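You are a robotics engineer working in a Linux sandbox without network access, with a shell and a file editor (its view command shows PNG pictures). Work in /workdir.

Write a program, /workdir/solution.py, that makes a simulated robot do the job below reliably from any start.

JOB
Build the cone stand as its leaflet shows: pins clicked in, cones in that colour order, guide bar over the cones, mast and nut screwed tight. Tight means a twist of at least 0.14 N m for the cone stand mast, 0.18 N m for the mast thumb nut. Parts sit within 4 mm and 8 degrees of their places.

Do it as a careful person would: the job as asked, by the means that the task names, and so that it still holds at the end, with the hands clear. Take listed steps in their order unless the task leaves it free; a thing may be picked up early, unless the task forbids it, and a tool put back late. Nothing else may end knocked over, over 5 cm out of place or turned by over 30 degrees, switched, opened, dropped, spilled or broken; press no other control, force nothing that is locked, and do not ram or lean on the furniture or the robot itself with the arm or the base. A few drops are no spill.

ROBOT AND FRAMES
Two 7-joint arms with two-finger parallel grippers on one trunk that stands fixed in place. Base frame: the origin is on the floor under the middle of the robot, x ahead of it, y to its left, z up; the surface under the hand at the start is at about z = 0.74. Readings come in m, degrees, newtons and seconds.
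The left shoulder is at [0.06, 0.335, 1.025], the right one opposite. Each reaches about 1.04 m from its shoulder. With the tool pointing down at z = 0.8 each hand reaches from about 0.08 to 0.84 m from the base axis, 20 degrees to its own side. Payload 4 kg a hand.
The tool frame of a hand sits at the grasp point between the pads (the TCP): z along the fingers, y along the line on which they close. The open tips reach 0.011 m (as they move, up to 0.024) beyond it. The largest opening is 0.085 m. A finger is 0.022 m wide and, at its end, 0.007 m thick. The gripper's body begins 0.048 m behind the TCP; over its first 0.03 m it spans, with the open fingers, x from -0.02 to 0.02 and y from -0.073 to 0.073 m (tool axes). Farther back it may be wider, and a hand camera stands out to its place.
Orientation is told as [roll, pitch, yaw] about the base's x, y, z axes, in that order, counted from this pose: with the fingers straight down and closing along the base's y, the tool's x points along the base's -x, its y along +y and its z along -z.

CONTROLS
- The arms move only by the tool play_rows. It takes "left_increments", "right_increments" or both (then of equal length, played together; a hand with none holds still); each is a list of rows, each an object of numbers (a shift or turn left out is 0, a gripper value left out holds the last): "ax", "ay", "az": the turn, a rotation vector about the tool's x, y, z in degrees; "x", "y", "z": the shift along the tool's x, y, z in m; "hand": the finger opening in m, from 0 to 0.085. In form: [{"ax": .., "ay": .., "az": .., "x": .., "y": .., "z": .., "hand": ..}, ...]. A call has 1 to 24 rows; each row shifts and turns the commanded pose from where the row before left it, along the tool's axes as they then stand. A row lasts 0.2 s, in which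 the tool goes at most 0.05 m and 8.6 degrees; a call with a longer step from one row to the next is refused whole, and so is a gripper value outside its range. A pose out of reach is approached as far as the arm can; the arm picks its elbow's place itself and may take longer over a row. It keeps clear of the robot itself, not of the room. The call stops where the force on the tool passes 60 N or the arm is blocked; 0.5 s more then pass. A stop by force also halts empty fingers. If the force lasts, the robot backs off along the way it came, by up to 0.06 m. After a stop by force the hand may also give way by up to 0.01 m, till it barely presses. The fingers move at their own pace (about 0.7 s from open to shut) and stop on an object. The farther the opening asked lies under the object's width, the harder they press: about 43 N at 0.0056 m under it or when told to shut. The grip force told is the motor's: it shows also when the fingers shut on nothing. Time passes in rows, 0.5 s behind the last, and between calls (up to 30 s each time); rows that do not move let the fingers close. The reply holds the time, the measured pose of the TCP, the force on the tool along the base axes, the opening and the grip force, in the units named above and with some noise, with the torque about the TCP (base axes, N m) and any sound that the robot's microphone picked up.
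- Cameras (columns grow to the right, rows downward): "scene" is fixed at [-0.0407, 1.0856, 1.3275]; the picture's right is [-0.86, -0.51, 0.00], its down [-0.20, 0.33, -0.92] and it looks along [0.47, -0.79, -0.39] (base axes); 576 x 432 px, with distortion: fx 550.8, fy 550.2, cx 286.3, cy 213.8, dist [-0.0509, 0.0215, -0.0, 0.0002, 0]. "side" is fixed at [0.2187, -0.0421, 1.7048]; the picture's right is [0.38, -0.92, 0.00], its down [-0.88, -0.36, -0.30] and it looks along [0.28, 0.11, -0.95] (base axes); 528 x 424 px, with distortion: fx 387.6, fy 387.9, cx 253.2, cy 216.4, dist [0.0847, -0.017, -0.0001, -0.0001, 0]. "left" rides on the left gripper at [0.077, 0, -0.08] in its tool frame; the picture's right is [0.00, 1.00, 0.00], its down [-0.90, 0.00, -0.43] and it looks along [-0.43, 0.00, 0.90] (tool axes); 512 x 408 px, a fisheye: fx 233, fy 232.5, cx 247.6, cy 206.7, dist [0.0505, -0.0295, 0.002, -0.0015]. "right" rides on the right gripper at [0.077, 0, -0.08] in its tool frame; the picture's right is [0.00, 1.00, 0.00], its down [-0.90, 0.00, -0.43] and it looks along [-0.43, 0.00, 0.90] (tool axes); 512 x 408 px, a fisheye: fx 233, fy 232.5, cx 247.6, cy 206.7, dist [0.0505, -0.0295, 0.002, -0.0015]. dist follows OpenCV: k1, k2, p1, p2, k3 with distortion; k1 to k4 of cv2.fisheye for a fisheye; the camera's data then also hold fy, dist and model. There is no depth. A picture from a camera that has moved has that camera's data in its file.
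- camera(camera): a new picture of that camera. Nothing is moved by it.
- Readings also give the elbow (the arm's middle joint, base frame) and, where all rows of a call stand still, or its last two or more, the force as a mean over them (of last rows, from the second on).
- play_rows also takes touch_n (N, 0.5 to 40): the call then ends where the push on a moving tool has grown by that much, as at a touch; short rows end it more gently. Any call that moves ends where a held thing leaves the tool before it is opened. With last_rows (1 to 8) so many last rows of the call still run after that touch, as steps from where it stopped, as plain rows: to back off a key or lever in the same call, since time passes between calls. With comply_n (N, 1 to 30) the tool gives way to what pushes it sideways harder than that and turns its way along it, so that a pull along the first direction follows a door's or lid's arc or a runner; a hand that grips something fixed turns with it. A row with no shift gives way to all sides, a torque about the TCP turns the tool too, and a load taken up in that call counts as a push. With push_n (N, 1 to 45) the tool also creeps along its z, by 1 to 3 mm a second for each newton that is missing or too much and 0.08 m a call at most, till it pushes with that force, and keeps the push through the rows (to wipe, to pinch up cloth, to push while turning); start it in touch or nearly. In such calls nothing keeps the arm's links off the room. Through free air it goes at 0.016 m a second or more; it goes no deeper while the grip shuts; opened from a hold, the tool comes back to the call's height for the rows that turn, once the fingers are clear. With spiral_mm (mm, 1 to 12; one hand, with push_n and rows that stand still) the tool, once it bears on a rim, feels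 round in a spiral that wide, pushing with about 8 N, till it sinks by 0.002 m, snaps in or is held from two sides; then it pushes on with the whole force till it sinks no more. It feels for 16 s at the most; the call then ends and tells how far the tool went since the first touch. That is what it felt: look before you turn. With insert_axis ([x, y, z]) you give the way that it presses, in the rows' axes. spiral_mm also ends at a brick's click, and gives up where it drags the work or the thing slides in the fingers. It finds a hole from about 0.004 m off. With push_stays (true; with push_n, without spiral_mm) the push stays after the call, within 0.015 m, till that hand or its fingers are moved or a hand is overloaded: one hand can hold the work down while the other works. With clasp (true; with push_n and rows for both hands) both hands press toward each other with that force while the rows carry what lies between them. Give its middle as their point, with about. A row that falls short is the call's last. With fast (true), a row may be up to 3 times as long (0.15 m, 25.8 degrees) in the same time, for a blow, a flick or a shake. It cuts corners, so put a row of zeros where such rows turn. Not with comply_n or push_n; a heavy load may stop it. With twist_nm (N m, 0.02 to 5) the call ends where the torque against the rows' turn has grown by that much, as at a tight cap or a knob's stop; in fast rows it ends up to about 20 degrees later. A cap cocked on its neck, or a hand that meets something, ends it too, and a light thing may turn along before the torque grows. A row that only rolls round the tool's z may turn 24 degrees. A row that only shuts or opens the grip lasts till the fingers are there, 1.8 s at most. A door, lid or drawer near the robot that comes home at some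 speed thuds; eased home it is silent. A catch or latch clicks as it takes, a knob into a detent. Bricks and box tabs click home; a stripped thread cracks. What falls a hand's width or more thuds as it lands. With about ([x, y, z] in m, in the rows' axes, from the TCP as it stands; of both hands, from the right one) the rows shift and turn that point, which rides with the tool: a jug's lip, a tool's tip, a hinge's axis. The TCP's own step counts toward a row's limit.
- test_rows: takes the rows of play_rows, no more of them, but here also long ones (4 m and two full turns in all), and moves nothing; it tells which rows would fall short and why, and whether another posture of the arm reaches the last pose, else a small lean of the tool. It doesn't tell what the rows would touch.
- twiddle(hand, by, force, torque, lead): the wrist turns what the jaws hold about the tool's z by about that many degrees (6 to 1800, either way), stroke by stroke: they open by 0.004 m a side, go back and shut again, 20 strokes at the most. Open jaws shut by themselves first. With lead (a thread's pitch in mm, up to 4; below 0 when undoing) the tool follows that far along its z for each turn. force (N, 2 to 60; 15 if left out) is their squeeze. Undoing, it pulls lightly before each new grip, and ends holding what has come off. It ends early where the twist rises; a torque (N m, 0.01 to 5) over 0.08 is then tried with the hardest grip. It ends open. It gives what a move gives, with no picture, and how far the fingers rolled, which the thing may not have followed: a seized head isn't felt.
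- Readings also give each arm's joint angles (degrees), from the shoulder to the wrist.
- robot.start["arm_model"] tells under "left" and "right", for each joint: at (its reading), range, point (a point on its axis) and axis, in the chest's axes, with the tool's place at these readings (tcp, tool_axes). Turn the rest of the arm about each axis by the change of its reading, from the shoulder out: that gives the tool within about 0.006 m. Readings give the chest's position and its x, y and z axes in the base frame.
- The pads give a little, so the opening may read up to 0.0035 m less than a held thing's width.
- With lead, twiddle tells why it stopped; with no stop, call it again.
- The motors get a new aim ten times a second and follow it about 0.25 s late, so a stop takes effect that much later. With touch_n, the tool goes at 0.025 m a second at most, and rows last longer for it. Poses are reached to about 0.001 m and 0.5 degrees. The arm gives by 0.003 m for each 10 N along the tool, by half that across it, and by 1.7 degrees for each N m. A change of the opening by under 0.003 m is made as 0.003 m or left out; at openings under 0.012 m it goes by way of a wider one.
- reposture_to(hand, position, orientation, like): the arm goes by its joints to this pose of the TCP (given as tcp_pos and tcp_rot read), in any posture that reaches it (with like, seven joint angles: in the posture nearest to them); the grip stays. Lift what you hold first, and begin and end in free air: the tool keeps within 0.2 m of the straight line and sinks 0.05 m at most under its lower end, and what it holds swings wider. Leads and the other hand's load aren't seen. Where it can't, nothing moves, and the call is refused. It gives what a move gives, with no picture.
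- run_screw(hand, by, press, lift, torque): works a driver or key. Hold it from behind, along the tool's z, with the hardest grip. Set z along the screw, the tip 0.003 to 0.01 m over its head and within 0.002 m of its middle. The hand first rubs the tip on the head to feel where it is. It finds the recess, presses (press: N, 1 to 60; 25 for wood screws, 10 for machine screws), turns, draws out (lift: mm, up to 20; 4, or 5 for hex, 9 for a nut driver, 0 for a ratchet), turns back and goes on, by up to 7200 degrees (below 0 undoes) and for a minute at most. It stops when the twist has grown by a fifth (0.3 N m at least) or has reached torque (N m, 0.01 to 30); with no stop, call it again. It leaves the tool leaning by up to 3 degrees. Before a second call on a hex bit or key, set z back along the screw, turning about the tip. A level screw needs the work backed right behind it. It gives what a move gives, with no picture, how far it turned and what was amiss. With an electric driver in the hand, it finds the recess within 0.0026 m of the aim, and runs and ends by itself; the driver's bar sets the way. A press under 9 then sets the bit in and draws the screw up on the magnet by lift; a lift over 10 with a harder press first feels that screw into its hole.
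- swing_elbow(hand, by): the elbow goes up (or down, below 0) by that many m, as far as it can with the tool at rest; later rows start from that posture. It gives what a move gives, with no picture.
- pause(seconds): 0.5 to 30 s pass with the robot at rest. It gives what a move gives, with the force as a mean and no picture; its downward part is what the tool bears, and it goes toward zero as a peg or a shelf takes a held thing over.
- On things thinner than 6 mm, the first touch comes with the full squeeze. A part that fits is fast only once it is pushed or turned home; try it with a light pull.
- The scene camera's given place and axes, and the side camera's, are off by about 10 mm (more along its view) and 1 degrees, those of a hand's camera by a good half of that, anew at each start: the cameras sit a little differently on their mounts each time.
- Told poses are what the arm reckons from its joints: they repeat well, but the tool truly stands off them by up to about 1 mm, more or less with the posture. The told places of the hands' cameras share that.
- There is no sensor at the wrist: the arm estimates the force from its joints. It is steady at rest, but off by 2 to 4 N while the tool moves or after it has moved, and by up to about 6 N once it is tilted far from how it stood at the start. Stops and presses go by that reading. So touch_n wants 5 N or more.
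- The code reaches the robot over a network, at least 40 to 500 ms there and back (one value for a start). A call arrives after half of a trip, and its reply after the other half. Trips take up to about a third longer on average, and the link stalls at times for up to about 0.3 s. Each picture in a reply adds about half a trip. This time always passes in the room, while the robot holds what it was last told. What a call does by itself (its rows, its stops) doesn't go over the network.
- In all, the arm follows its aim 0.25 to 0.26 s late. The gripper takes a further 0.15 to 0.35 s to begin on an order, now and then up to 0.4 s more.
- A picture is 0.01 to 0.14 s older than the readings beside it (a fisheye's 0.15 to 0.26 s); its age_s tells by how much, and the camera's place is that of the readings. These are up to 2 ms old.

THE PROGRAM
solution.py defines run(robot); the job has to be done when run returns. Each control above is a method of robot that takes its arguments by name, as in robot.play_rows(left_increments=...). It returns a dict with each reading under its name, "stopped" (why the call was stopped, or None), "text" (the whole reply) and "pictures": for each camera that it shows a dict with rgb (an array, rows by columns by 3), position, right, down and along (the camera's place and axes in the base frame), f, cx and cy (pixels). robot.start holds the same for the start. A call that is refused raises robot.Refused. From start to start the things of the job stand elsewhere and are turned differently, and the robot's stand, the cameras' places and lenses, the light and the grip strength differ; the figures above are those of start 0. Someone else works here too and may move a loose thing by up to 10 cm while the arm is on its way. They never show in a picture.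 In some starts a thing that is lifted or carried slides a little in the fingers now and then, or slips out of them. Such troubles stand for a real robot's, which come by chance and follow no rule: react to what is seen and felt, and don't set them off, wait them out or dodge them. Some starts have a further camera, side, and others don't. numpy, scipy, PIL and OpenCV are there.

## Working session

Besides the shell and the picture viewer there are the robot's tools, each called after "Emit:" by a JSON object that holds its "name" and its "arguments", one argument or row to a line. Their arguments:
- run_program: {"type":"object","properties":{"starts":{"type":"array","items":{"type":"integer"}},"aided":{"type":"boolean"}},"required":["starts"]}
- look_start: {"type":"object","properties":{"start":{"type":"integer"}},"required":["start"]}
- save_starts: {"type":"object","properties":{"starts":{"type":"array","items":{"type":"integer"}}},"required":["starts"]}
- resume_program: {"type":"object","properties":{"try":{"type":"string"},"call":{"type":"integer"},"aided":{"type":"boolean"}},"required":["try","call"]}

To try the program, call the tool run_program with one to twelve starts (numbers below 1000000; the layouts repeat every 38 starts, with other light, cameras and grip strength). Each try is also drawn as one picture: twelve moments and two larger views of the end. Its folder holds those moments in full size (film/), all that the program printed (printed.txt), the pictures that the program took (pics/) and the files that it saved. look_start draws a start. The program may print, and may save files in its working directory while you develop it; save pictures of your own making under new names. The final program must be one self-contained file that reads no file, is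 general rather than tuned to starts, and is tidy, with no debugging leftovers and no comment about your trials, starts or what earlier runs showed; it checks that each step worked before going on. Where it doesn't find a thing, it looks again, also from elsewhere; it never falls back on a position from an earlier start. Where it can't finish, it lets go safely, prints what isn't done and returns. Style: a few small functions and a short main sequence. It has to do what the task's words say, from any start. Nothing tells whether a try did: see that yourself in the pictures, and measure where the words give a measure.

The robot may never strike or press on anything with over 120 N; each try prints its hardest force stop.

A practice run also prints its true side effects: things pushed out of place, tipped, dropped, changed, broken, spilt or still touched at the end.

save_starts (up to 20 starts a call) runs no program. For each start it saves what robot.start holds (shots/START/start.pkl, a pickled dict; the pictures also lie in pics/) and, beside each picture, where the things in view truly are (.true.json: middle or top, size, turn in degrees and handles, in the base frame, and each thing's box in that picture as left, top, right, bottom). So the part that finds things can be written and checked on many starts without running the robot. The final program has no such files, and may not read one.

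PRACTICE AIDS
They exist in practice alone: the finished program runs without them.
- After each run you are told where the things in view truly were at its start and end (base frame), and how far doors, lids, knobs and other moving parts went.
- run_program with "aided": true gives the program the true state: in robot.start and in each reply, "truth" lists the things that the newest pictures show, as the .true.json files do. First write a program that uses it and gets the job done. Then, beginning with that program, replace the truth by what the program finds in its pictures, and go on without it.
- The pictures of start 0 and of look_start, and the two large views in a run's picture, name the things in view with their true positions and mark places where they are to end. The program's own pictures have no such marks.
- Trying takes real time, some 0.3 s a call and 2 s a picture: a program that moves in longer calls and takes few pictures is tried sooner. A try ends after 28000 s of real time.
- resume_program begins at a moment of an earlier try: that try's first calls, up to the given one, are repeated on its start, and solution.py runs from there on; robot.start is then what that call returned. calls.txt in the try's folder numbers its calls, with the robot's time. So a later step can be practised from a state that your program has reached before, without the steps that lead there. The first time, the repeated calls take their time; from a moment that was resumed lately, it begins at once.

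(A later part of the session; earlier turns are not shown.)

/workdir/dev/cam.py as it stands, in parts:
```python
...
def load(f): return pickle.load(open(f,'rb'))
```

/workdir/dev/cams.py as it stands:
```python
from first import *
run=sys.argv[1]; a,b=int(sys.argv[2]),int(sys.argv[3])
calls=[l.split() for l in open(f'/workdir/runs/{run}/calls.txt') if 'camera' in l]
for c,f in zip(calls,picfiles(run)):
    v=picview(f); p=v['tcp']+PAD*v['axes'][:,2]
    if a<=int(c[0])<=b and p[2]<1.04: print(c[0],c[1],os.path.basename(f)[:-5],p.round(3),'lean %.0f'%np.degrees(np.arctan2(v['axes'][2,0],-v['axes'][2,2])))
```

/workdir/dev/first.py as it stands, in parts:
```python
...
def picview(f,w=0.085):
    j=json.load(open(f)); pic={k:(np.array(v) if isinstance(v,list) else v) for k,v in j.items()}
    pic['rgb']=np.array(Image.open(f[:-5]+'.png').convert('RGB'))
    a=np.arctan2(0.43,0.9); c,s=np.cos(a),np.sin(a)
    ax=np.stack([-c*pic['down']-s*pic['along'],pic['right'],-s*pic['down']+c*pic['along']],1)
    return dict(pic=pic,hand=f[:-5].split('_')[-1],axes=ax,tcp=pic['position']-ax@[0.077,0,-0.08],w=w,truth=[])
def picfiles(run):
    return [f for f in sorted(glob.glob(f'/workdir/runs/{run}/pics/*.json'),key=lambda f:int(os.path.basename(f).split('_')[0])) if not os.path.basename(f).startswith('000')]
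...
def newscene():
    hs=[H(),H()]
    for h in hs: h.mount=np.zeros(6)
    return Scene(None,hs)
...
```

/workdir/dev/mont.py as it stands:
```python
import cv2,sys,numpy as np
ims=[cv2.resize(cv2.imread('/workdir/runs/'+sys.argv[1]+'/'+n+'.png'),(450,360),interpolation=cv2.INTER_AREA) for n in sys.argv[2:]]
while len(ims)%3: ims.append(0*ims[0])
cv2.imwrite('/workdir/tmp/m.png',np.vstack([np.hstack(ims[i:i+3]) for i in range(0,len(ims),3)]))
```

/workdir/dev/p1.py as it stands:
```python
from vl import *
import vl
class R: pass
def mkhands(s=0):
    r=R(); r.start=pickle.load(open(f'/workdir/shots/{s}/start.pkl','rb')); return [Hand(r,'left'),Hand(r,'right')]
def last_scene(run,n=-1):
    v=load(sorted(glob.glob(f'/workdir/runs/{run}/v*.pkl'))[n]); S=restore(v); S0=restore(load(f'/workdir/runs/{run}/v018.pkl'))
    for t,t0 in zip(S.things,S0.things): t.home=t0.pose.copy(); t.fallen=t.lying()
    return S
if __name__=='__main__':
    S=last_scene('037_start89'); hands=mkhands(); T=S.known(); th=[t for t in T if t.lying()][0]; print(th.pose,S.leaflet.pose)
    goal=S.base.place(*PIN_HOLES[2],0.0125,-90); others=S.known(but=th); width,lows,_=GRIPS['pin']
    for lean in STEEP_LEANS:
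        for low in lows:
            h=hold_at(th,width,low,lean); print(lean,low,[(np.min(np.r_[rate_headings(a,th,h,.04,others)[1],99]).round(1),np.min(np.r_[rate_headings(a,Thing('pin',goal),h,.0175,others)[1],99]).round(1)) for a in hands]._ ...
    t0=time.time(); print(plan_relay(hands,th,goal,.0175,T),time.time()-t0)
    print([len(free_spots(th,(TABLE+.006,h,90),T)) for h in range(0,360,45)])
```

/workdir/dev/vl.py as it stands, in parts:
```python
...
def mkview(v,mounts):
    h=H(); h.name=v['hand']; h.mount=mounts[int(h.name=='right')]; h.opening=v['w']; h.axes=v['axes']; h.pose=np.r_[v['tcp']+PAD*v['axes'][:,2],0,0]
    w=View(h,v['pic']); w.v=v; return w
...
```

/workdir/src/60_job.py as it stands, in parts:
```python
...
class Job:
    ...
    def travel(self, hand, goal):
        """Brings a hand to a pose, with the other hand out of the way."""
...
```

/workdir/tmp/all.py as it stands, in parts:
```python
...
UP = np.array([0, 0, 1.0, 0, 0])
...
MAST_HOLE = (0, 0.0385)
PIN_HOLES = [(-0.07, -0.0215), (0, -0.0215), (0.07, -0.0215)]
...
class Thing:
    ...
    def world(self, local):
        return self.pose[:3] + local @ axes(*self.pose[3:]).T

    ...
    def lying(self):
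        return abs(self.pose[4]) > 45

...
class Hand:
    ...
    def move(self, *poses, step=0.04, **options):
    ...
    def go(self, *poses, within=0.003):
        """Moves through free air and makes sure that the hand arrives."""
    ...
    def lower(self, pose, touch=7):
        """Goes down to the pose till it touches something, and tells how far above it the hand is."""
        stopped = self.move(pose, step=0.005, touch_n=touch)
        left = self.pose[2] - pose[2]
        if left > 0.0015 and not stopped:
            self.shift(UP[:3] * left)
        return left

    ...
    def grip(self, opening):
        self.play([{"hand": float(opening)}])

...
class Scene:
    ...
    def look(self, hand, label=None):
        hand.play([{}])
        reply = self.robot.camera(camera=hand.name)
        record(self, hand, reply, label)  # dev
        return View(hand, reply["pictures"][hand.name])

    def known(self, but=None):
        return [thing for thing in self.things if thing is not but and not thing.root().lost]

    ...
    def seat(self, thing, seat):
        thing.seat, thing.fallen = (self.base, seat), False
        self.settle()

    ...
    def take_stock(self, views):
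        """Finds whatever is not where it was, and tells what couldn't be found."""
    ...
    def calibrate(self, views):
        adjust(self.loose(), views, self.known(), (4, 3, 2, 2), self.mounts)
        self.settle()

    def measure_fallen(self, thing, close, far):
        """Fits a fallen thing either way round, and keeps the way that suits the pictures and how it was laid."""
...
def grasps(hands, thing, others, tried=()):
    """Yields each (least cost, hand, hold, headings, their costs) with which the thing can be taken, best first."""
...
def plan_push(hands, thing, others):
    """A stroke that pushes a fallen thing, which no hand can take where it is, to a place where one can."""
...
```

```bash
cd /workdir && head -5 runs/055_start161/calls.txt; ./py cams.py 055_start161 330 520; echo; ./py cams.py 055_start163 330 900 | head -70
```

```text
1 1.3 s play_rows
2 2.1 s play_rows
3 7.5 s play_rows
4 8.9 s play_rows
5 9.7 s play_rows
367 595.6 409_left [0.511 0.184 0.993] lean -0
370 599.3 412_left [0.561 0.164 0.993] lean 15
373 602.9 415_left [0.511 0.224 0.993] lean 5
376 605.7 418_left [0.7   0.164 0.993] lean 25
379 609.6 421_left [0.59  0.124 0.993] lean 15
384 619.7 426_right [ 0.51  -0.184  0.994] lean -0
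388 631.5 431_right [ 0.558 -0.163  0.993] lean 15
393 644.6 436_right [ 0.511 -0.224  0.992] lean 5
396 647.3 439_right [ 0.7   -0.163  0.993] lean 25
399 651.1 442_right [ 0.59  -0.124  0.993] lean 15
471 838.1 518_right [ 0.46  -0.302  1.034] lean 0
474 841.8 522_right [ 0.51  -0.283  1.033] lean 15
477 845.5 525_right [ 0.459 -0.341  1.033] lean 5
480 849.6 528_right [ 0.649 -0.282  1.035] lean 25
483 853.6 531_right [ 0.54  -0.242  1.033] lean 16
487 862.9 535_left [0.459 0.303 1.033] lean 0
490 866.5 538_left [0.51  0.283 1.033] lean 15
493 870.2 541_left [0.459 0.343 1.032] lean 5
496 873.0 544_left [0.65  0.283 1.034] lean 25
499 876.8 547_left [0.54  0.243 1.033] lean 15

331 514.1 371_left [0.439 0.025 0.809] lean 25
379 610.3 422_left [0.561 0.155 0.858] lean 1
382 614.1 425_left [0.559 0.153 0.86 ] lean 0
385 617.9 428_left [0.56  0.153 0.861] lean 0
388 621.7 431_left [0.559 0.155 0.858] lean 0
392 630.1 435_right [0.541 0.134 0.859] lean 0
395 633.9 438_right [0.54  0.134 0.861] lean 0
398 637.7 442_right [0.54  0.134 0.859] lean 0
401 641.6 445_right [0.54  0.135 0.86 ] lean 0
406 657.1 450_left [0.555 0.147 0.858] lean -45
409 659.1 453_left [0.556 0.146 0.818] lean -45
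463 763.1 510_left [ 0.461 -0.02   0.868] lean 25
466 765.1 513_left [ 0.46 -0.02  0.81] lean 25
513 867.2 562_left [0.666 0.129 0.86 ] lean 0
516 871.0 565_left [0.665 0.129 0.86 ] lean 0
519 874.8 568_left [0.665 0.128 0.86 ] lean 0
522 878.6 572_left [0.664 0.128 0.86 ] lean -0
526 888.1 576_right [0.591 0.073 0.86 ] lean 0
529 892.6 579_right [0.592 0.073 0.86 ] lean 0
532 896.5 582_right [0.592 0.073 0.859] lean 0
535 900.2 585_right [0.592 0.073 0.861] lean 0
584 1010.2 636_left [0.662 0.129 0.859] lean 0
587 1014.0 639_left [0.662 0.13  0.859] lean -0
590 1017.8 642_left [0.662 0.131 0.86 ] lean -0
593 1021.6 645_left [0.662 0.13  0.86 ] lean -0
598 1031.8 651_right [0.589 0.075 0.86 ] lean 0
601 1035.5 654_right [0.59  0.074 0.86 ] lean 0
604 1039.6 657_right [0.59  0.075 0.86 ] lean 0
607 1043.4 660_right [0.589 0.074 0.86 ] lean 0
654 1151.3 709_left [0.662 0.131 0.86 ] lean -0
657 1155.1 712_left [0.662 0.131 0.86 ] lean 0
660 1158.9 715_left [0.661 0.131 0.86 ] lean -0
663 1162.7 718_left [0.662 0.131 0.86 ] lean -0
667 1173.6 722_right [0.59  0.074 0.86 ] lean 0
670 1177.4 725_right [0.589 0.075 0.86 ] lean 0
673 1181.2 728_right [0.589 0.076 0.86 ] lean 0
676 1185.1 731_right [0.589 0.074 0.86 ] lean -0
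722 1288.2 779_left [0.658 0.135 0.859] lean 0
725 1292.2 782_left [0.658 0.135 0.86 ] lean 0
728 1296.0 785_left [0.658 0.135 0.859] lean 0
731 1299.8 788_left [0.658 0.136 0.86 ] lean 0
735 1309.8 792_right [0.586 0.081 0.86 ] lean 0
738 1313.6 795_right [0.587 0.079 0.86 ] lean -0
741 1317.4 798_right [0.585 0.08  0.86 ] lean 0
744 1321.3 801_right [0.586 0.079 0.861] lean 0
794 1443.6 853_left [0.657 0.137 0.858] lean 0
797 1447.5 856_left [0.658 0.136 0.86 ] lean 0
800 1451.3 859_left [0.658 0.135 0.86 ] lean -0
803 1455.2 862_left [0.658 0.135 0.86 ] lean -0
807 1465.2 866_right [0.585 0.078 0.859] lean 0
810 1469.1 869_right [0.586 0.079 0.861] lean 0
813 1473.0 872_right [0.586 0.079 0.859] lean -0
816 1476.8 875_right [0.586 0.08  0.861] lean 0
864 1594.4 925_left [0.658 0.137 0.86 ] lean 0
867 1598.2 928_left [0.658 0.135 0.86 ] lean -0
870 1602.1 931_left [0.658 0.136 0.859] lean 0
873 1605.9 934_left [0.658 0.136 0.86 ] lean 0
879 1622.5 940_right [0.586 0.08  0.86 ] lean 0
882 1626.3 943_right [0.586 0.08  0.86 ] lean 0
885 1630.4 946_right [0.586 0.08  0.86 ] lean 0
888 1634.3 949_right [0.586 0.08  0.86 ] lean 0
```

```bash
cd /workdir && ./py mont.py 055_start163 pics/562_left pics/565_left pics/568_left pics/572_left pics/576_right pics/579_right pics/779_left pics/782_left pics/785_left; sed -n 535,553p runs/055_start163/calls.txt; ls runs/055_start163/film; sed -n 335,368p runs/055_start161/calls.txt
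```

```text
535 900.2 s camera
536 904.9 s play_rows
537 909.7 s play_rows
538 913.4 s play_rows
539 914.2 s play_rows
540 914.9 s play_rows
541 915.7 s play_rows
542 917.1 s play_rows
543 918.7 s play_rows
544 919.7 s play_rows
545 924.9 s play_rows
546 930.4 s play_rows
547 931.2 s play_rows
548 931.3 s camera
549 934.1 s play_rows
550 934.8 s play_rows
551 934.9 s camera
552 937.6 s play_rows
553 938.4 s play_rows
00_0s.png
01_94s.png
02_266s.png
03_510s.png
04_875s.png
05_1210s.png
06_1862s.png
07_2549s.png
08_3143s.png
09_3669s.png
10_4533s.png
11_5190s.png
335 529.3 s camera
336 532.0 s play_rows
337 532.8 s play_rows
338 532.9 s camera
339 535.6 s play_rows
340 536.4 s play_rows
341 536.5 s camera
342 538.3 s play_rows
343 539.1 s play_rows
344 539.1 s camera
345 542.1 s play_rows
346 542.9 s play_rows
347 543.0 s camera
348 546.1 s play_rows
349 550.9 s play_rows
350 551.7 s play_rows
351 551.8 s camera
352 554.5 s play_rows
353 555.3 s play_rows
354 555.4 s camera
355 558.2 s play_rows
356 559.0 s play_rows
357 559.0 s camera
358 561.1 s play_rows
359 561.9 s play_rows
360 562.0 s camera
361 565.0 s play_rows
362 565.8 s play_rows
363 565.9 s camera
364 592.3 s play_rows
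365 594.8 s play_rows
366 595.5 s play_rows
367 595.6 s camera
368 598.4 s play_rows
```

View /workdir/tmp/m.png

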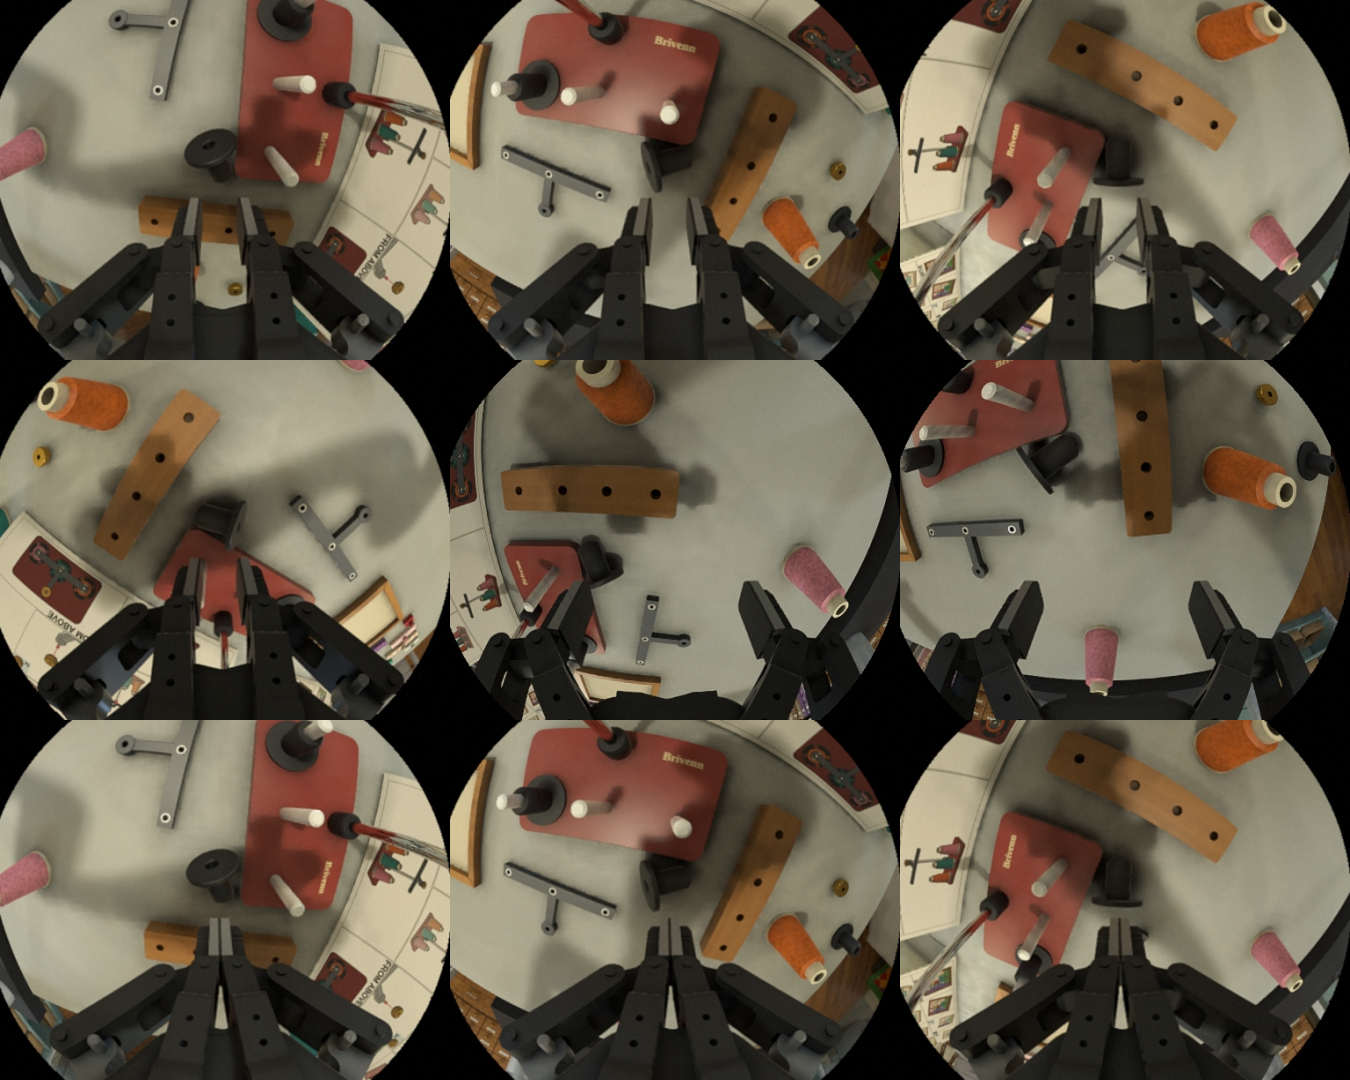

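```bash
cd /workdir && cat dev/vl.py; cat py; cat build.sh; ls dev | tr '\n' ' '
```

```text
import sys,glob,time,pickle; sys.path.insert(0,'/workdir'); sys.path.insert(0,'/workdir/dev')
import numpy as np
exec(''.join(open(f'/workdir/src/{n}.py').read() for n in ('10_head','20_things','30_hand','40_eyes','45_scene','50_plan')))
exec(open('/workdir/src/90_dev.py').read()); note=print
from cam import save,load
np.set_printoptions(suppress=True,precision=3,linewidth=200)
class H: pass
def mkview(v,mounts):
    h=H(); h.name=v['hand']; h.mount=mounts[int(h.name=='right')]; h.opening=v['w']; h.axes=v['axes']; h.pose=np.r_[v['tcp']+PAD*v['axes'][:,2],0,0]
    w=View(h,v['pic']); w.v=v; return w
def loadrun(run,labels=('survey','calibrate')):
    out=[]
    for f in sorted(glob.glob(f'/workdir/runs/{run}/v*.pkl')):
        v=load(f); v['n']=int(f[-7:-4])
        if labels and v['label'] not in labels: break
        out.append(v)
    return out
def truths(vs):
    T=[]
    for v in vs:
        for t in v['truth']:
            if t['name'] in NAMES:
                k,p=true_pose(t)
                if not any(a==k and np.linalg.norm(q[:2]-p[:2])<0.02 for a,q in T): T.append((k,p))
    return T
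def err(th,T):
    k='cone' if th.kind in COLOURS else 'leaflet' if th.kind=='print' else th.kind
    c=[p for a,p in T if a==k]
    if not c: return np.full(3,np.nan)
    p=min(c,key=lambda p:np.linalg.norm(p[:2]-th.pose[:2]))
    return np.r_[(th.pose[:2]-p[:2])*1000,(th.pose[3]-p[3]+90)%180-90 if k in('base','block','bar','leaflet') else 0]
def overlay(view,things,subjects=None,reach=2,sc=2,crop=None):
    im=cv2.resize((255*(view.picture['rgb']/255.)**.75).astype(np.uint8),None,fx=sc,fy=sc,interpolation=cv2.INTER_CUBIC)
    cover=view.cover(things); b=cv2.resize(view.blind(),None,fx=sc,fy=sc); im[b>0]=im[b>0]//2+np.array([0,0,60],np.uint8)
    for i,t in enumerate(things):
        if t.kind not in TINTS or (subjects and t not in subjects): continue
        P,N,S=edges(view,cover,t,i+1,reach)
        for px,s in zip(view.pixels(view.seen(t.world(P))),S):
            u,r=np.round((px+.5)*sc-.5).astype(int)
            if 0<=u<im.shape[1] and 0<=r<im.shape[0]: im[r,u]=(0,255,0) if s>.5 else (255,0,255)
    if crop is not None:
        u,r=((view.pixels(view.seen(crop[0]))+.5)*sc).astype(int); h=crop[1]; im=np.pad(im,((h,h),(h,h),(0,0)))[max(r,0):max(r,0)+2*h,max(u,0):max(u,0)+2*h]; im=cv2.resize(im,(2*h,2*h))
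    return im
DEV=True
def restore(v):
    """Scene as believed at recorded view v."""
    hs=[H(),H()]
    for h,m in zip(hs,v['mounts']): h.mount=m.copy()
    S=Scene(None,hs)
    for t,(k,p,seat),lost in zip(S.things,v['things'],v['lost']):
        t.pose=p.copy(); t.lost=lost; t.home=p.copy()
        if not seat: t.seat=None
        elif seat=='base': t.seat=(S.base,tuple(np.r_[S.base.local(p[:3]),-90]))
    return S
def recorded(run,label,first=0,count=10):
    out=[]
    for f in sorted(glob.glob(f'/workdir/runs/{run}/v*.pkl'))[first:]:
        v=load(f); v['n']=int(f[-7:-4])
        if v['label']==label: out.append(v)
        elif out: break
        if len(out)==count: break
    return out
#!/bin/sh
cd /workdir/dev; PYTHONPATH=/workdir/dev:$PYTHONPATH python "$@" 2>&1 | sed 's/np.float64//g; s/np.float32//g; s/np.int64//g'
cd /workdir; cat src/10_head.py src/20_things.py src/30_hand.py src/40_eyes.py src/45_scene.py src/50_plan.py src/60_job.py > tmp/all.py
if [ "$1" = final ]; then grep -v '# dev$' tmp/all.py | sed -E 's/, label=None//; s/(scene\.look\(hand), "[a-z ]*"( \+ thing\.kind)?\)/\1)/' > solution.py; else cat tmp/all.py src/90_dev.py $1 > solution.py; fi
all1.py ba.py barstat.py cam.py cams.py col.py e1.py e10.py e11.py e12.py e13.py e2.py e3.py e4.py e5.py e6.py e7.py e8.py e81.py e82.py e83.py e84.py e85.py e86.py e9.py e90.py e91.py e92.py e93.py e94.py e95.py e96.py e97.py ed.py fell.py first.py fr1.py fr2.py fr3.py held.py held2.py held3.py held4.py held5.py held6.py lay.py lib0.py lint.py m1.py m130.py m141.py m2.py m3.py m4.py m5.py m6.py m7.py mc.py mc2.py mc3.py meas.py meas2.py mkres.py mont.py near.py nut1.py p1.py p2.py p3.py pa1.py pinz.py plantest.py plot.py shapefit.py show.py show1.py skew1.py slides.py st1.py st2.py st3.py sum.sh track.py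 v1.py v2.py v3.py v4.py v5.py v6.py v7.py v8.py vl.py vs.py x1.py x2.py x_drops.py x_held.py x_push.py x_res.py x_skew.py x_slip.py x_top.py xl.py 
```

```bash
cd /workdir && cat dev/mc3.py | head -60; cat > dev/w163.py <<'E'
from first import *
import vl
run='055_start163'
fs=picfiles(run)
calls=[l.split() for l in open(f'/workdir/runs/{run}/calls.txt') if 'camera' in l]
S=newscene(); note=lambda *a:None; vl.note=note
views=[mkview(picview(f),S.mounts) for f in fs[:18]]
print(S.take_stock(views[:10])); S.calibrate(views)
for t in S.things: print(t.kind,t.pose,t.lost)
print(S.cone_order)
pickle.dump(dict(mounts=np.array(S.mounts),table=S.table,things=[(t.kind,t.pose,t.lost) for t in S.things]),open('/workdir/tmp/s163.pkl','wb'))
for c,f in zip(calls,fs):
    if 470<int(c[0])<600: print(c[0],os.path.basename(f),end='; ')
E
./py w163.py
```

```text
from mc import *
for seed in [int(l.split()[0]) for l in open(sys.argv[1]) if 'FAIL' in l]:
    hands,th,others,goal,rise,tag=case(seed); t0=time.time(); p=plan_push(hands,th,others)
    print(seed,th.kind,tag,p and (p[0].name,p[1].round(2).tolist(),round(float(np.linalg.norm(p[2]-p[1])),3)),f'{time.time()-t0:.0f}s',flush=True)
[]
base [  0.73    0.221   0.74  277.606   0.   ] False
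block [ 0.68   0.045  0.74   3.238 -0.   ] False
leaflet [0.833 0.107 0.74  0.975 0.   ] False
frame [ 0.647  0.489  0.74  -0.238 -0.   ] False
orange [ 0.645 -0.045  0.74   2.743  0.   ] False
teal [ 0.9   -0.156  0.74   5.433  0.   ] False
pink [  0.405   0.105   0.74  -10.475  -0.   ] False
holder [ 0.674 -0.186  0.74   0.897 -0.   ] False
holder [0.439 0.024 0.74  0.106 0.   ] False
holder [ 0.442  0.26   0.74  -0.311  0.   ] False
bar [  0.537   0.262   0.74  357.264   0.   ] False
nut [ 0.739 -0.097  0.74  -0.038  0.   ] False
mast [ 0.749  0.049  0.756  3.238 -0.   ] False
pin [ 0.694  0.046  0.756  3.238 -0.   ] False
pin [ 0.65   0.044  0.756  3.238 -0.   ] False
pin [ 0.605  0.041  0.756  3.238 -0.   ] False
('orange', 'teal', 'pink')
478 526_left.json; 481 529_left.json; 484 532_left.json; 487 535_left.json; 490 538_left.json; 494 542_right.json; 498 546_right.json; 503 552_right.json; 506 555_right.json; 509 558_right.json; 513 562_left.json; 516 565_left.json; 519 568_left.json; 522 572_left.json; 526 576_right.json; 529 579_right.json; 532 582_right.json; 535 585_right.json; 548 599_left.json; 551 602_left.json; 554 605_left.json; 557 608_left.json; 560 611_left.json; 564 615_right.json; 568 619_right.json; 573 625_right.json; 576 628_right.json; 579 631_right.json; 584 636_left.json; 587 639_left.json; 590 642_left.json; 593 645_left.json; 598 651_right.json; 
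```

```bash
cd /workdir && cat dev/mc.py; cat > dev/w163b.py <<'E'
from first import *
import vl
from mc import mkhands
E
grep -n "def \|class " dev/plantest.py | head
```

```text
from lay import *
from p1 import mkhands as _
import solution as so
SEQ=[('mast',MAST_HOLE,.011,.005)]+[('pin',h,.006,.010) for h in PIN_HOLES]+[('holder',h,.016,.07) for h in PIN_HOLES]+[(c,h,.021,.065) for c,h in zip(COLOURS,PIN_HOLES)]+[('bar',MAST_HOLE,.206,.026),('nut',MAST_HOLE,.224,.008)]
def case(seed,steps=range(10)):
    rnd=np.random.default_rng(seed); s=seed%38
    r=R(); r.start=pickle.load(open(f'/workdir/shots/{s}/start.pkl','rb')); hands=[Hand(r,'left'),Hand(r,'right')]
    T=layout(s); [setattr(t,'home',t.pose.copy()) for t in T]; base=[t for t in T if t.kind=='base'][0]; n=rnd.choice(list(steps))
    for k,h,z,rim in SEQ[:n+1]:
        c=[t for t in T if t.kind==k and not t.seat]
        if not c: return None
        th=min(c,key=lambda t:np.linalg.norm(t.pose[:2]-base.pose[:2]*[0.6,1])); goal=base.place(*h,z,-90); src=th.pose.copy(); th.pose=goal.copy(); th.seat=True
    th.seat=None; th.fallen=True; others=[t for t in T if t is not th]; z,lean=LYING[k]; skin=np.concatenate([np.concatenate(rings(sl,.006,.004,16)) for sl in th.slabs])
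    def put(m,hd,up): th.pose=np.r_[m+axes(hd)[:2,0]*th.height/2,TABLE+z+up,hd,lean]; return min(o.distance(th.world(skin)).min() for o in others if not(up and o is base))
    for _ in range(200):
        m=src[:2]+(goal-src)[:2]*rnd.uniform(.1,1.05)+rnd.normal(0,.075 if k=='mast' else .035,2); hd=rnd.uniform(0,360)
        up=.016*(outline_distance(base.slabs[0],base.local(np.r_[m,.75]),.01)<-.005)
        if put(m,hd,up)>.0003: break
    else: return None
    tag='B' if up else 'T'
    if k=='pin' and not up and rnd.random()<.6:
        way=axes(hd)[:2,1]
        for _ in range(60):
            if put(m+way*.002,hd,0)<.0003:
                o=min(others,key=lambda o:o.distance(th.world(skin)).min()); tag='C'
                if o.kind in('base','block','leaflet'):
                    d=(o.pose[3]-hd+45)%90-45
                    if abs(d)<35:
                        hd+=d; way=axes(hd)[:2,1]; tag='E'
                        for _ in range(60):
                            if put(m+way*.0005,hd,0)<.0003: break
                            m=m+way*.0005
                break
            m=m+way*.002
        put(m,hd,0)
    return hands,th,others,goal,rim+.014,tag
if __name__=='__main__':
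    for seed in range(int(sys.argv[1]),int(sys.argv[2])):
        c=case(seed)
        if not c: continue
        hands,th,others,goal,rise,tag=c; t0=time.time()
        takes=list(grasps(hands,th,others)); d=plan_transfer(th,takes,goal,rise,others)[0]
        r=plan_relay(hands,th,takes,goal,rise,others) if d>12 or th.kind not in BLOCK_SEATS else (np.nan,)
        print(seed,th.kind,tag,'takes',len(takes),f'direct {d:.1f} relay {r[0]:.1f}','FAIL' if not takes else 'STUCK' if np.nanmin([d,r[0]])==np.inf else 'ok',th.world(UP[:3]*th.height/2)[:2].round(2),f'{time.time()-t0:.0f}s',flush=True)
```

```bash
cd /workdir && cat > dev/w163b.py <<'E'
from first import *
import vl
run='055_start163'
def scene():
    d=pickle.load(open('/workdir/tmp/s163.pkl','rb'))
    S=newscene(); S.table=d['table']
    for m,v in zip(S.mounts,d['mounts']): m[:]=v
    for t,(k,p,l) in zip(S.things,d['things']): t.pose=p.copy(); t.lost=l; t.home=p.copy()
    T=S.things
    S.seat(T[12],(*MAST_HOLE,.011,-90))
    for t,h in zip(T[13:16],PIN_HOLES): S.seat(t,(*h,.006,-90))
    S.seat(T[9],(*PIN_HOLES[0],.016,-90))
    return S
class R: pass
r=R(); r.start=pickle.load(open('/workdir/shots/0/start.pkl','rb')); hands=[Hand(r,'left'),Hand(r,'right')]
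if __name__=='__main__':
  note=lambda *a:None; vl.note=note
  fs=picfiles(run); calls=[int(l.split()[0]) for l in open(f'/workdir/runs/{run}/calls.txt') if 'camera' in l]
  for a in (478,548,618,688,760,830):
    S=scene(); th=S.things[8]; th.lost=True
    i=next(i for i,c in enumerate(calls) if c>=a)
    vs=[picview(f,0.03) for f in fs[i:i+18]]
    print(calls[i:i+18],[round(v['tcp'][2],2) for v in vs])
    views=[mkview(v,S.mounts) for v in vs]
    print(S.take_stock(views[:10])); S.measure_fallen(th,views[10:],views[:10])
    print('holder',th.pose,th.world(UP[:3]*th.height/2), 'base',S.base.pose)
    others=S.known(but=th)
    print('takes',len(list(grasps(hands,th,others))))
    p=plan_push(hands,th,others); print(p and (p[0].name,p[1],p[2]),flush=True)
E
./py w163b.py
```

```text
[478, 481, 484, 487, 490, 494, 498, 503, 506, 509, 513, 516, 519, 522, 526, 529, 532, 535] [(1.08), (1.08), (1.08), (1.08), (1.08), (1.08), (1.08), (1.08), (1.08), (1.08), (0.87), (0.87), (0.87), (0.87), (0.87), (0.87), (0.87), (0.87)]
[]
holder [  0.653   0.146   0.766 120.636 109.671] [0.664 0.128 0.758] base [  0.73    0.221   0.74  277.558   0.   ]
takes 0
('left', array([ 0.699,  0.1  ,  0.763, 41.034, 50.   ]), array([ 0.66 ,  0.122,  0.763, 41.034, 50.   ]))
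[548, 551, 554, 557, 560, 564, 568, 573, 576, 579, 584, 587, 590, 593, 598, 601, 604, 607] [(1.08), (1.08), (1.08), (1.08), (1.08), (1.08), (1.08), (1.08), (1.08), (1.08), (0.87), (0.87), (0.87), (0.87), (0.87), (0.87), (0.87), (0.87)]
[]
holder [  0.651   0.149   0.766 118.371 109.651] [0.661 0.13  0.758] base [  0.73    0.221   0.74  277.505   0.   ]
takes 0
('left', array([ 0.695,  0.1  ,  0.764, 41.115, 50.   ]), array([ 0.657,  0.124,  0.764, 41.115, 50.   ]))
[618, 621, 624, 627, 630, 634, 638, 643, 646, 649, 654, 657, 660, 663, 667, 670, 673, 676] [(1.08), (1.08), (1.08), (1.08), (1.08), (1.08), (1.08), (1.08), (1.08), (1.08), (0.87), (0.87), (0.87), (0.87), (0.87), (0.87), (0.87), (0.87)]
[]
holder [  0.651   0.149   0.766 118.177 109.619] [0.661 0.131 0.758] base [  0.73    0.221   0.74  277.436   0.   ]
takes 0
('left', array([ 0.694,  0.101,  0.763, 41.157, 50.   ]), array([ 0.656,  0.125,  0.763, 41.157, 50.   ]))
[688, 691, 694, 697, 700, 704, 708, 711, 714, 717, 722, 725, 728, 731, 735, 738, 741, 744] [(1.08), (1.08), (1.08), (1.08), (1.08), (1.08), (1.08), (1.08), (1.08), (1.08), (0.87), (0.87), (0.87), (0.87), (0.87), (0.87), (0.87), (0.87)]
[]
holder [  0.647   0.154   0.766 117.791 109.658] [0.657 0.135 0.758] base [  0.73    0.221   0.74  277.422   0.   ]
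takes 0
('left', array([ 0.691,  0.105,  0.764, 56.464, 50.   ]), array([ 0.653,  0.129,  0.764, 56.464, 50.   ]))
[760, 765, 768, 771, 775, 779, 784, 787, 790, 794, 797, 800, 803, 807, 810, 813, 816, 828] [(1.08), (1.08), (1.08), (1.08), (1.08), (1.08), (1.08), (1.08), (1.08), (0.87), (0.87), (0.87), (0.87), (0.87), (0.87), (0.87), (0.87), (1.08)]
[]
holder [  0.647   0.154   0.766 117.736 109.862] [0.657 0.135 0.758] base [  0.73    0.221   0.74  277.546   0.   ]
takes 0
('left', array([ 0.691,  0.105,  0.764, 56.465, 50.   ]), array([ 0.653,  0.129,  0.764, 56.465, 50.   ]))
[832, 835, 838, 841, 845, 849, 854, 857, 860, 864, 867, 870, 873, 879, 882, 885, 888, 892] [(1.08), (1.08), (1.08), (1.08), (1.08), (1.08), (1.08), (1.08), (1.08), (0.87), (0.87), (0.87), (0.87), (0.87), (0.87), (0.87), (0.87), (1.08)]
[]
holder [  0.647   0.154   0.766 117.967 109.688] [0.657 0.135 0.758] base [  0.73    0.221   0.74  277.369   0.   ]
takes 0
('left', array([ 0.691,  0.106,  0.764, 56.472, 50.   ]), array([ 0.653,  0.129,  0.764, 56.472, 50.   ]))
```

```bash
cd /workdir && cat > dev/mk163.py <<'E'
from w163b import *
S=scene(); th=S.things[8]; th.pose=np.array([0.653,0.146,0.766,120.6,109.7])
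rows=[(t.pose.tolist(),t.seat and 'base',t.seat and list(t.seat[1][:3]),t.home.tolist(),False) for t in S.things]
open('/workdir/dev/x_163.py','w').write(f'''

# ---- dev harness: go on from a saved state
_steps = steps
def steps(job):
    S = job.scene
    for m, v in zip(S.mounts, {np.array(S.mounts).tolist()}): m[:] = v
    for t, (p, s, loc, home, lost) in zip(S.things, {rows}):
        t.pose, t.home, t.lost = np.array(p), np.array(home), lost and not s
        t.seat = s and (S.base, (*loc, -90))
        t.fallen = t.lying()
    yield from TEST(job, S.things[8])
''')
E
./py mk163.py; cp dev/x_163.py tmp/x.py; cat >> tmp/x.py <<'E'
def TEST(job, th):
    def push():
        hand, start, end = plan_push(job.hands, th, job.scene.known(but=th))
        note("push", th.pose, hand.name, start, end)
        hand.grip(0)
        job.travel(hand, start + UP * 0.06)
        hand.go(start + UP * 0.02, within=0.001)
        left = hand.lower(start)
        note("lowered", left, hand.pose, hand.force, hand.reply["stopped"])
        job.scene.look(hand, "fitted start")
        hand.move(np.r_[end[:2], start[2:]], step=0.005, touch_n=7)
        note("pushed", hand.pose, hand.force, hand.reply["stopped"])
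        job.scene.look(hand, "fitted pushed")
        hand.go(hand.pose + UP * 0.06)
        job.scene.look(hand, "fitted after")
    yield "push", push
E
sh build.sh tmp/x.py; sed -n 318,335p runs/055_start161/calls.txt; ./py cams.py 055_start161 300 335
```

```text
318 511.6 s play_rows
319 511.7 s camera
320 512.6 s play_rows
321 513.5 s play_rows
322 513.6 s camera
323 515.1 s play_rows
324 515.9 s play_rows
325 516.7 s play_rows
326 517.5 s play_rows
327 518.9 s play_rows
328 519.9 s play_rows
329 520.7 s play_rows
330 521.4 s play_rows
331 523.6 s play_rows
332 524.8 s play_rows
333 528.4 s play_rows
334 529.2 s play_rows
335 529.3 s camera
301 483.8 339_left [ 0.57  -0.09   0.859] lean -0
310 494.3 349_left [0.546 0.285 0.936] lean -0
319 511.7 358_right [ 0.705 -0.189  0.868] lean 25
322 513.6 361_right [ 0.706 -0.191  0.863] lean 25
```

Emit:
{"name": "resume_program", "arguments": {
  "try": "055_start163",
  "call": 535,
  "aided": true
}}

```text
start 163: the program ran to its end; ended at 931 s after 17 calls; force stops 0; side effects: none; picture: runs/056_start163/film.png
truly, at the start (base frame, m): cone stand base middle [0.729, 0.221, 0.748], turned -82.0 degrees; cone holder middle [0.442, 0.26, 0.762], turned 58.0 degrees; hemming thread cone middle [0.645, -0.045, 0.789], turned 69.0 degrees; cone holder middle [0.674, -0.186, 0.762], turned -5.0 degrees; hemming thread cone middle [0.898, -0.156, 0.789], turned 175.0 degrees; cone holder middle [0.439, 0.024, 0.762], turned -22.0 degrees; hemming thread cone middle [0.405, 0.104, 0.789], turned 93.0 degrees; thread guide bar middle [0.565, 0.26, 0.746], turned 87.0 degrees; cone stand mast middle [0.749, 0.05, 0.869], turned -87.0 degrees; spool pin middle [0.604, 0.041, 0.796],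 turned -87.0 degrees; spool pin middle [0.649, 0.044, 0.796], turned -87.0 degrees; spool pin middle [0.694, 0.047, 0.796], turned -87.0 degrees; mast thumb nut middle [0.739, -0.097, 0.747], turned 81.0 degrees; pin block middle [0.679, 0.046, 0.753], turned -87.0 degrees
truly, at the end (base frame, m): cone stand base middle [0.729, 0.221, 0.748], turned -82.0 degrees; cone holder middle [0.698, 0.287, 0.778], turned 58.0 degrees; hemming thread cone middle [0.645, -0.045, 0.789], turned 69.0 degrees; cone holder middle [0.674, -0.186, 0.762], turned -5.0 degrees; hemming thread cone middle [0.898, -0.156, 0.789], turned 175.0 degrees; cone holder middle [0.66, 0.131, 0.758], turned 74.0 degrees; hemming thread cone middle [0.405, 0.104, 0.789], turned 93.0 degrees; thread guide bar middle [0.565, 0.26, 0.746], turned 87.0 degrees; cone stand mast middle [0.767, 0.226, 0.859], turned -64.0 degrees; spool pin middle [0.698, 0.287, 0.786], turned -68.0 degrees; spool pin middle [0.707, 0.218, 0.786], turned -26.0 degrees; spool pin middle [0.717, 0.148, 0.786], turned -68.0 degrees; mast thumb nut middle [0.739, -0.097, 0.747], turned 81.0 degrees; square patch middle [0.545, 0.635, 0.753], turned -90.0 degrees; quilt block frame middle [0.645, 0.485, 0.749], turned -90.0 degrees; strip patch middle [0.575, 0.7, 0.753], turned -90.0 degrees
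```

```bash
cd /workdir && cat runs/056_start163/log.txt; ls runs/056_start163/pics | tail; cd runs/056_start163; python - <<'E'
import pickle,cv2,numpy as np
ims=[pickle.load(open(f'v{i:03d}.pkl','rb'))['pic']['rgb'][...,::-1] for i in range(3)]
cv2.imwrite('/workdir/tmp/m.png',np.hstack(ims))
E
```

```text
[0] push [  0.653   0.146   0.766 120.6   109.7  ] left [ 0.699  0.1    0.764 41.008 50.   ] [ 0.66   0.122  0.764 41.008 50.   ]
[0] lowered -4.5703049530665396e-05 [ 0.699  0.099  0.764 41.031 50.5  ] [ 0.4 -0.2  0.2] None
[918] v0 fitted start base(0.729,0.221,0.74 y-82 t0) holder(0.663,0.128,0.719 y77 t110)
[918] pushed [ 0.687  0.103  0.765 40.739 50.202] [-0.6  0.7  0.6] stopped in row 5 (left hand): the force on the tool changed by as much as was asked; the commanded pose now lies on the row's line, as far along as the tool got
[921] v1 fitted pushed base(0.729,0.221,0.74 y-82 t0) holder(0.66,0.131,0.719 y74 t110)
[923] v2 fitted after base(0.729,0.221,0.74 y-82 t0) holder(0.66,0.131,0.719 y74 t110)
586_right.json
586_right.png
594_left.json
594_left.png
598_left.json
598_left.png
601_left.json
601_left.png
```

View /workdir/tmp/m.png

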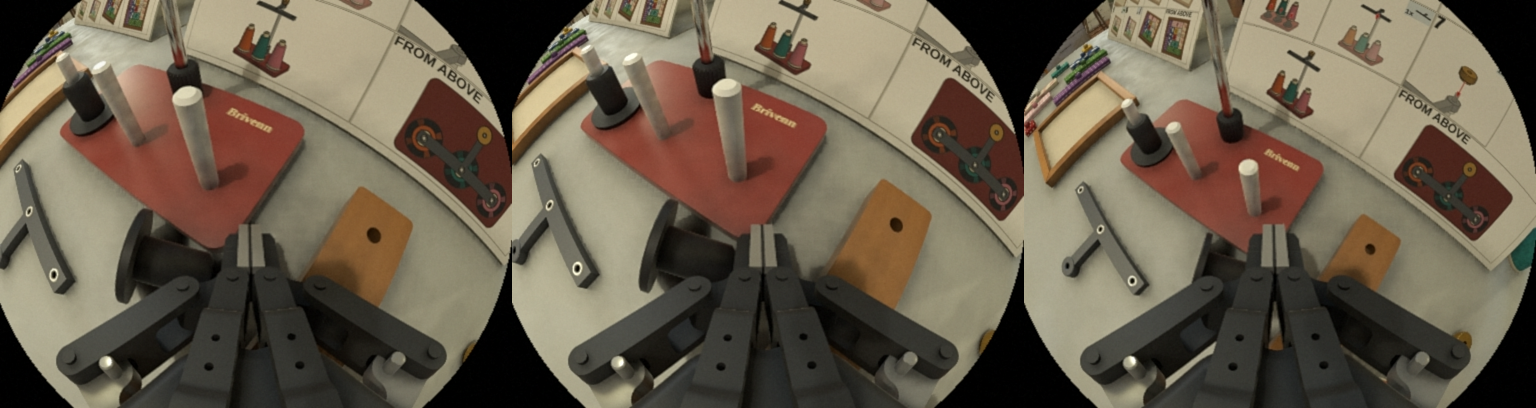

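```bash
cd /workdir && nproc; cat dev/lay.py dev/p1.py | head -50; cat dev/mc2.py; cat dev/ed.py; ls tmp | grep -i mc
```

```text
2
import sys,time,pickle; sys.path.insert(0,'/workdir')
from solution import *
from truth import truth
class R: pass
def layout(s):
    T=[Thing(k if k!='cone' else 'teal',p) for k,p in (true_pose(t) for t in truth(s) if t['name'] in NAMES)]
    for t,c in zip([t for t in T if t.kind=='teal'],COLOURS): t.kind=c
    m=[t for t in T if t.kind=='mast'][0]
    if not any(t.kind=='block' for t in T):
        b=Thing('block',m.pose*[1,1,0,1,1]+[0,0,.74,90,0]); b.pose=b.place(-0.07,0); T.append(b)
    if not any(t.kind=='leaflet' for t in T):
        import glob
        for f in glob.glob('/workdir/runs/*/v00[2-7].pkl'):
            if int(f.split('_start')[1].split('/')[0])%38==s%38:
                c=[t for t in pickle.load(open(f,'rb')).get('truth',[]) if t['name']=='cone stand leaflet']
                if c: T.append(Thing(*true_pose(c[0]))); break
    if not any(t.kind=='leaflet' for t in T):
        base=[t for t in T if t.kind=='base'][0]
        x=max(m.pose[0]+0.025,max(base.place(a*.1,b*.055)[0] for a in(-1,1) for b in(-1,1)))+0.02
        T.append(Thing('leaflet',[x,m.pose[1]+0.1,.74,0,0]))
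    return T
from vl import *
import vl
class R: pass
def mkhands(s=0):
    r=R(); r.start=pickle.load(open(f'/workdir/shots/{s}/start.pkl','rb')); return [Hand(r,'left'),Hand(r,'right')]
def last_scene(run,n=-1):
    v=load(sorted(glob.glob(f'/workdir/runs/{run}/v*.pkl'))[n]); S=restore(v); S0=restore(load(f'/workdir/runs/{run}/v018.pkl'))
    for t,t0 in zip(S.things,S0.things): t.home=t0.pose.copy(); t.fallen=t.lying()
    return S
if __name__=='__main__':
    S=last_scene('037_start89'); hands=mkhands(); T=S.known(); th=[t for t in T if t.lying()][0]; print(th.pose,S.leaflet.pose)
    goal=S.base.place(*PIN_HOLES[2],0.0125,-90); others=S.known(but=th); width,lows,_=GRIPS['pin']
    for lean in STEEP_LEANS:
        for low in lows:
            h=hold_at(th,width,low,lean); print(lean,low,[(np.min(np.r_[rate_headings(a,th,h,.04,others)[1],99]).round(1),np.min(np.r_[rate_headings(a,Thing('pin',goal),h,.0175,others)[1],99]).round(1)) for a in hands].__repr__().replace('np.float64',''))
    t0=time.time(); print(plan_relay(hands,th,goal,.0175,T),time.time()-t0)
    print([len(free_spots(th,(TABLE+.006,h,90),T)) for h in range(0,360,45)])
from mc import *
import mc
def skews(hands,th,others,free):
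    """least skew at which the open jaws get round the part (and, if free, the part can turn)"""
    for sk in (20,-20,35,-35,50,-50,65,-65):
        for width,low in LYING_GRIPS[th.kind]:
            c=th.world(UP[:3]*(low+.013)); t=Thing(th.kind,th.pose+(0,0,0,sk,0)); t.fallen=True; t.pose[:3]+=c-t.world(UP[:3]*(low+.013))
            if free and min(o.distance(t.world(t.skin())).min() for o in others if o.top()>c[2]-.003)<1e-4: continue
            op=width/np.cos(np.radians(sk))+.022*abs(np.tan(np.radians(sk)))+.011
            if op>.085: continue
            for lean in STEEP_LEANS:
                h=hold_at(t,width,low,lean)._replace(opening=op)
                if any((rate_headings(a,t,h,.04,others)[1]<np.inf).any() for a in hands): return sk
    return None
for seed in range(int(sys.argv[1]),int(sys.argv[2])):
    c=case(seed)
    if not c: continue
    hands,th,others,goal,rise,tag=c
    if next(grasps(hands,th,others),None): print(seed,th.kind,tag,'ok',flush=True); continue
    noobs=next(grasps(hands,th,[]),None) is not None
    blockers=[o.kind for o in others if o.distance(th.world(UP[:3]*th.height/2))<.25 and next(grasps(hands,th,[p for p in others if p is not o]),None)] if noobs else []
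    print(seed,th.kind,tag,'FAIL',th.world(UP[:3]*th.height/2)[:2].round(2),round(th.pose[3]%180),'reach' if not noobs else blockers,'skew',skews(hands,th,others,False),'free',skews(hands,th,others,True),flush=True)
def sub(f,a,b):
    f='/workdir/src/'+f+'.py'; s=open(f).read(); assert s.count(a)==1,(f,a,s.count(a)); open(f,'w').write(s.replace(a,b))
def between(f,a,z,b):
    """replace from the start of a up to (not including) z"""
    f='/workdir/src/'+f+'.py'; s=open(f).read(); assert s.count(a)==1,(f,a,s.count(a)); i=s.index(a); j=s.index(z,i) if z else len(s); open(f,'w').write(s[:i]+b+s[j:])
mc0.txt
mc1.txt
mcA.txt
mcB.txt
mcC.txt
mcD.txt
```

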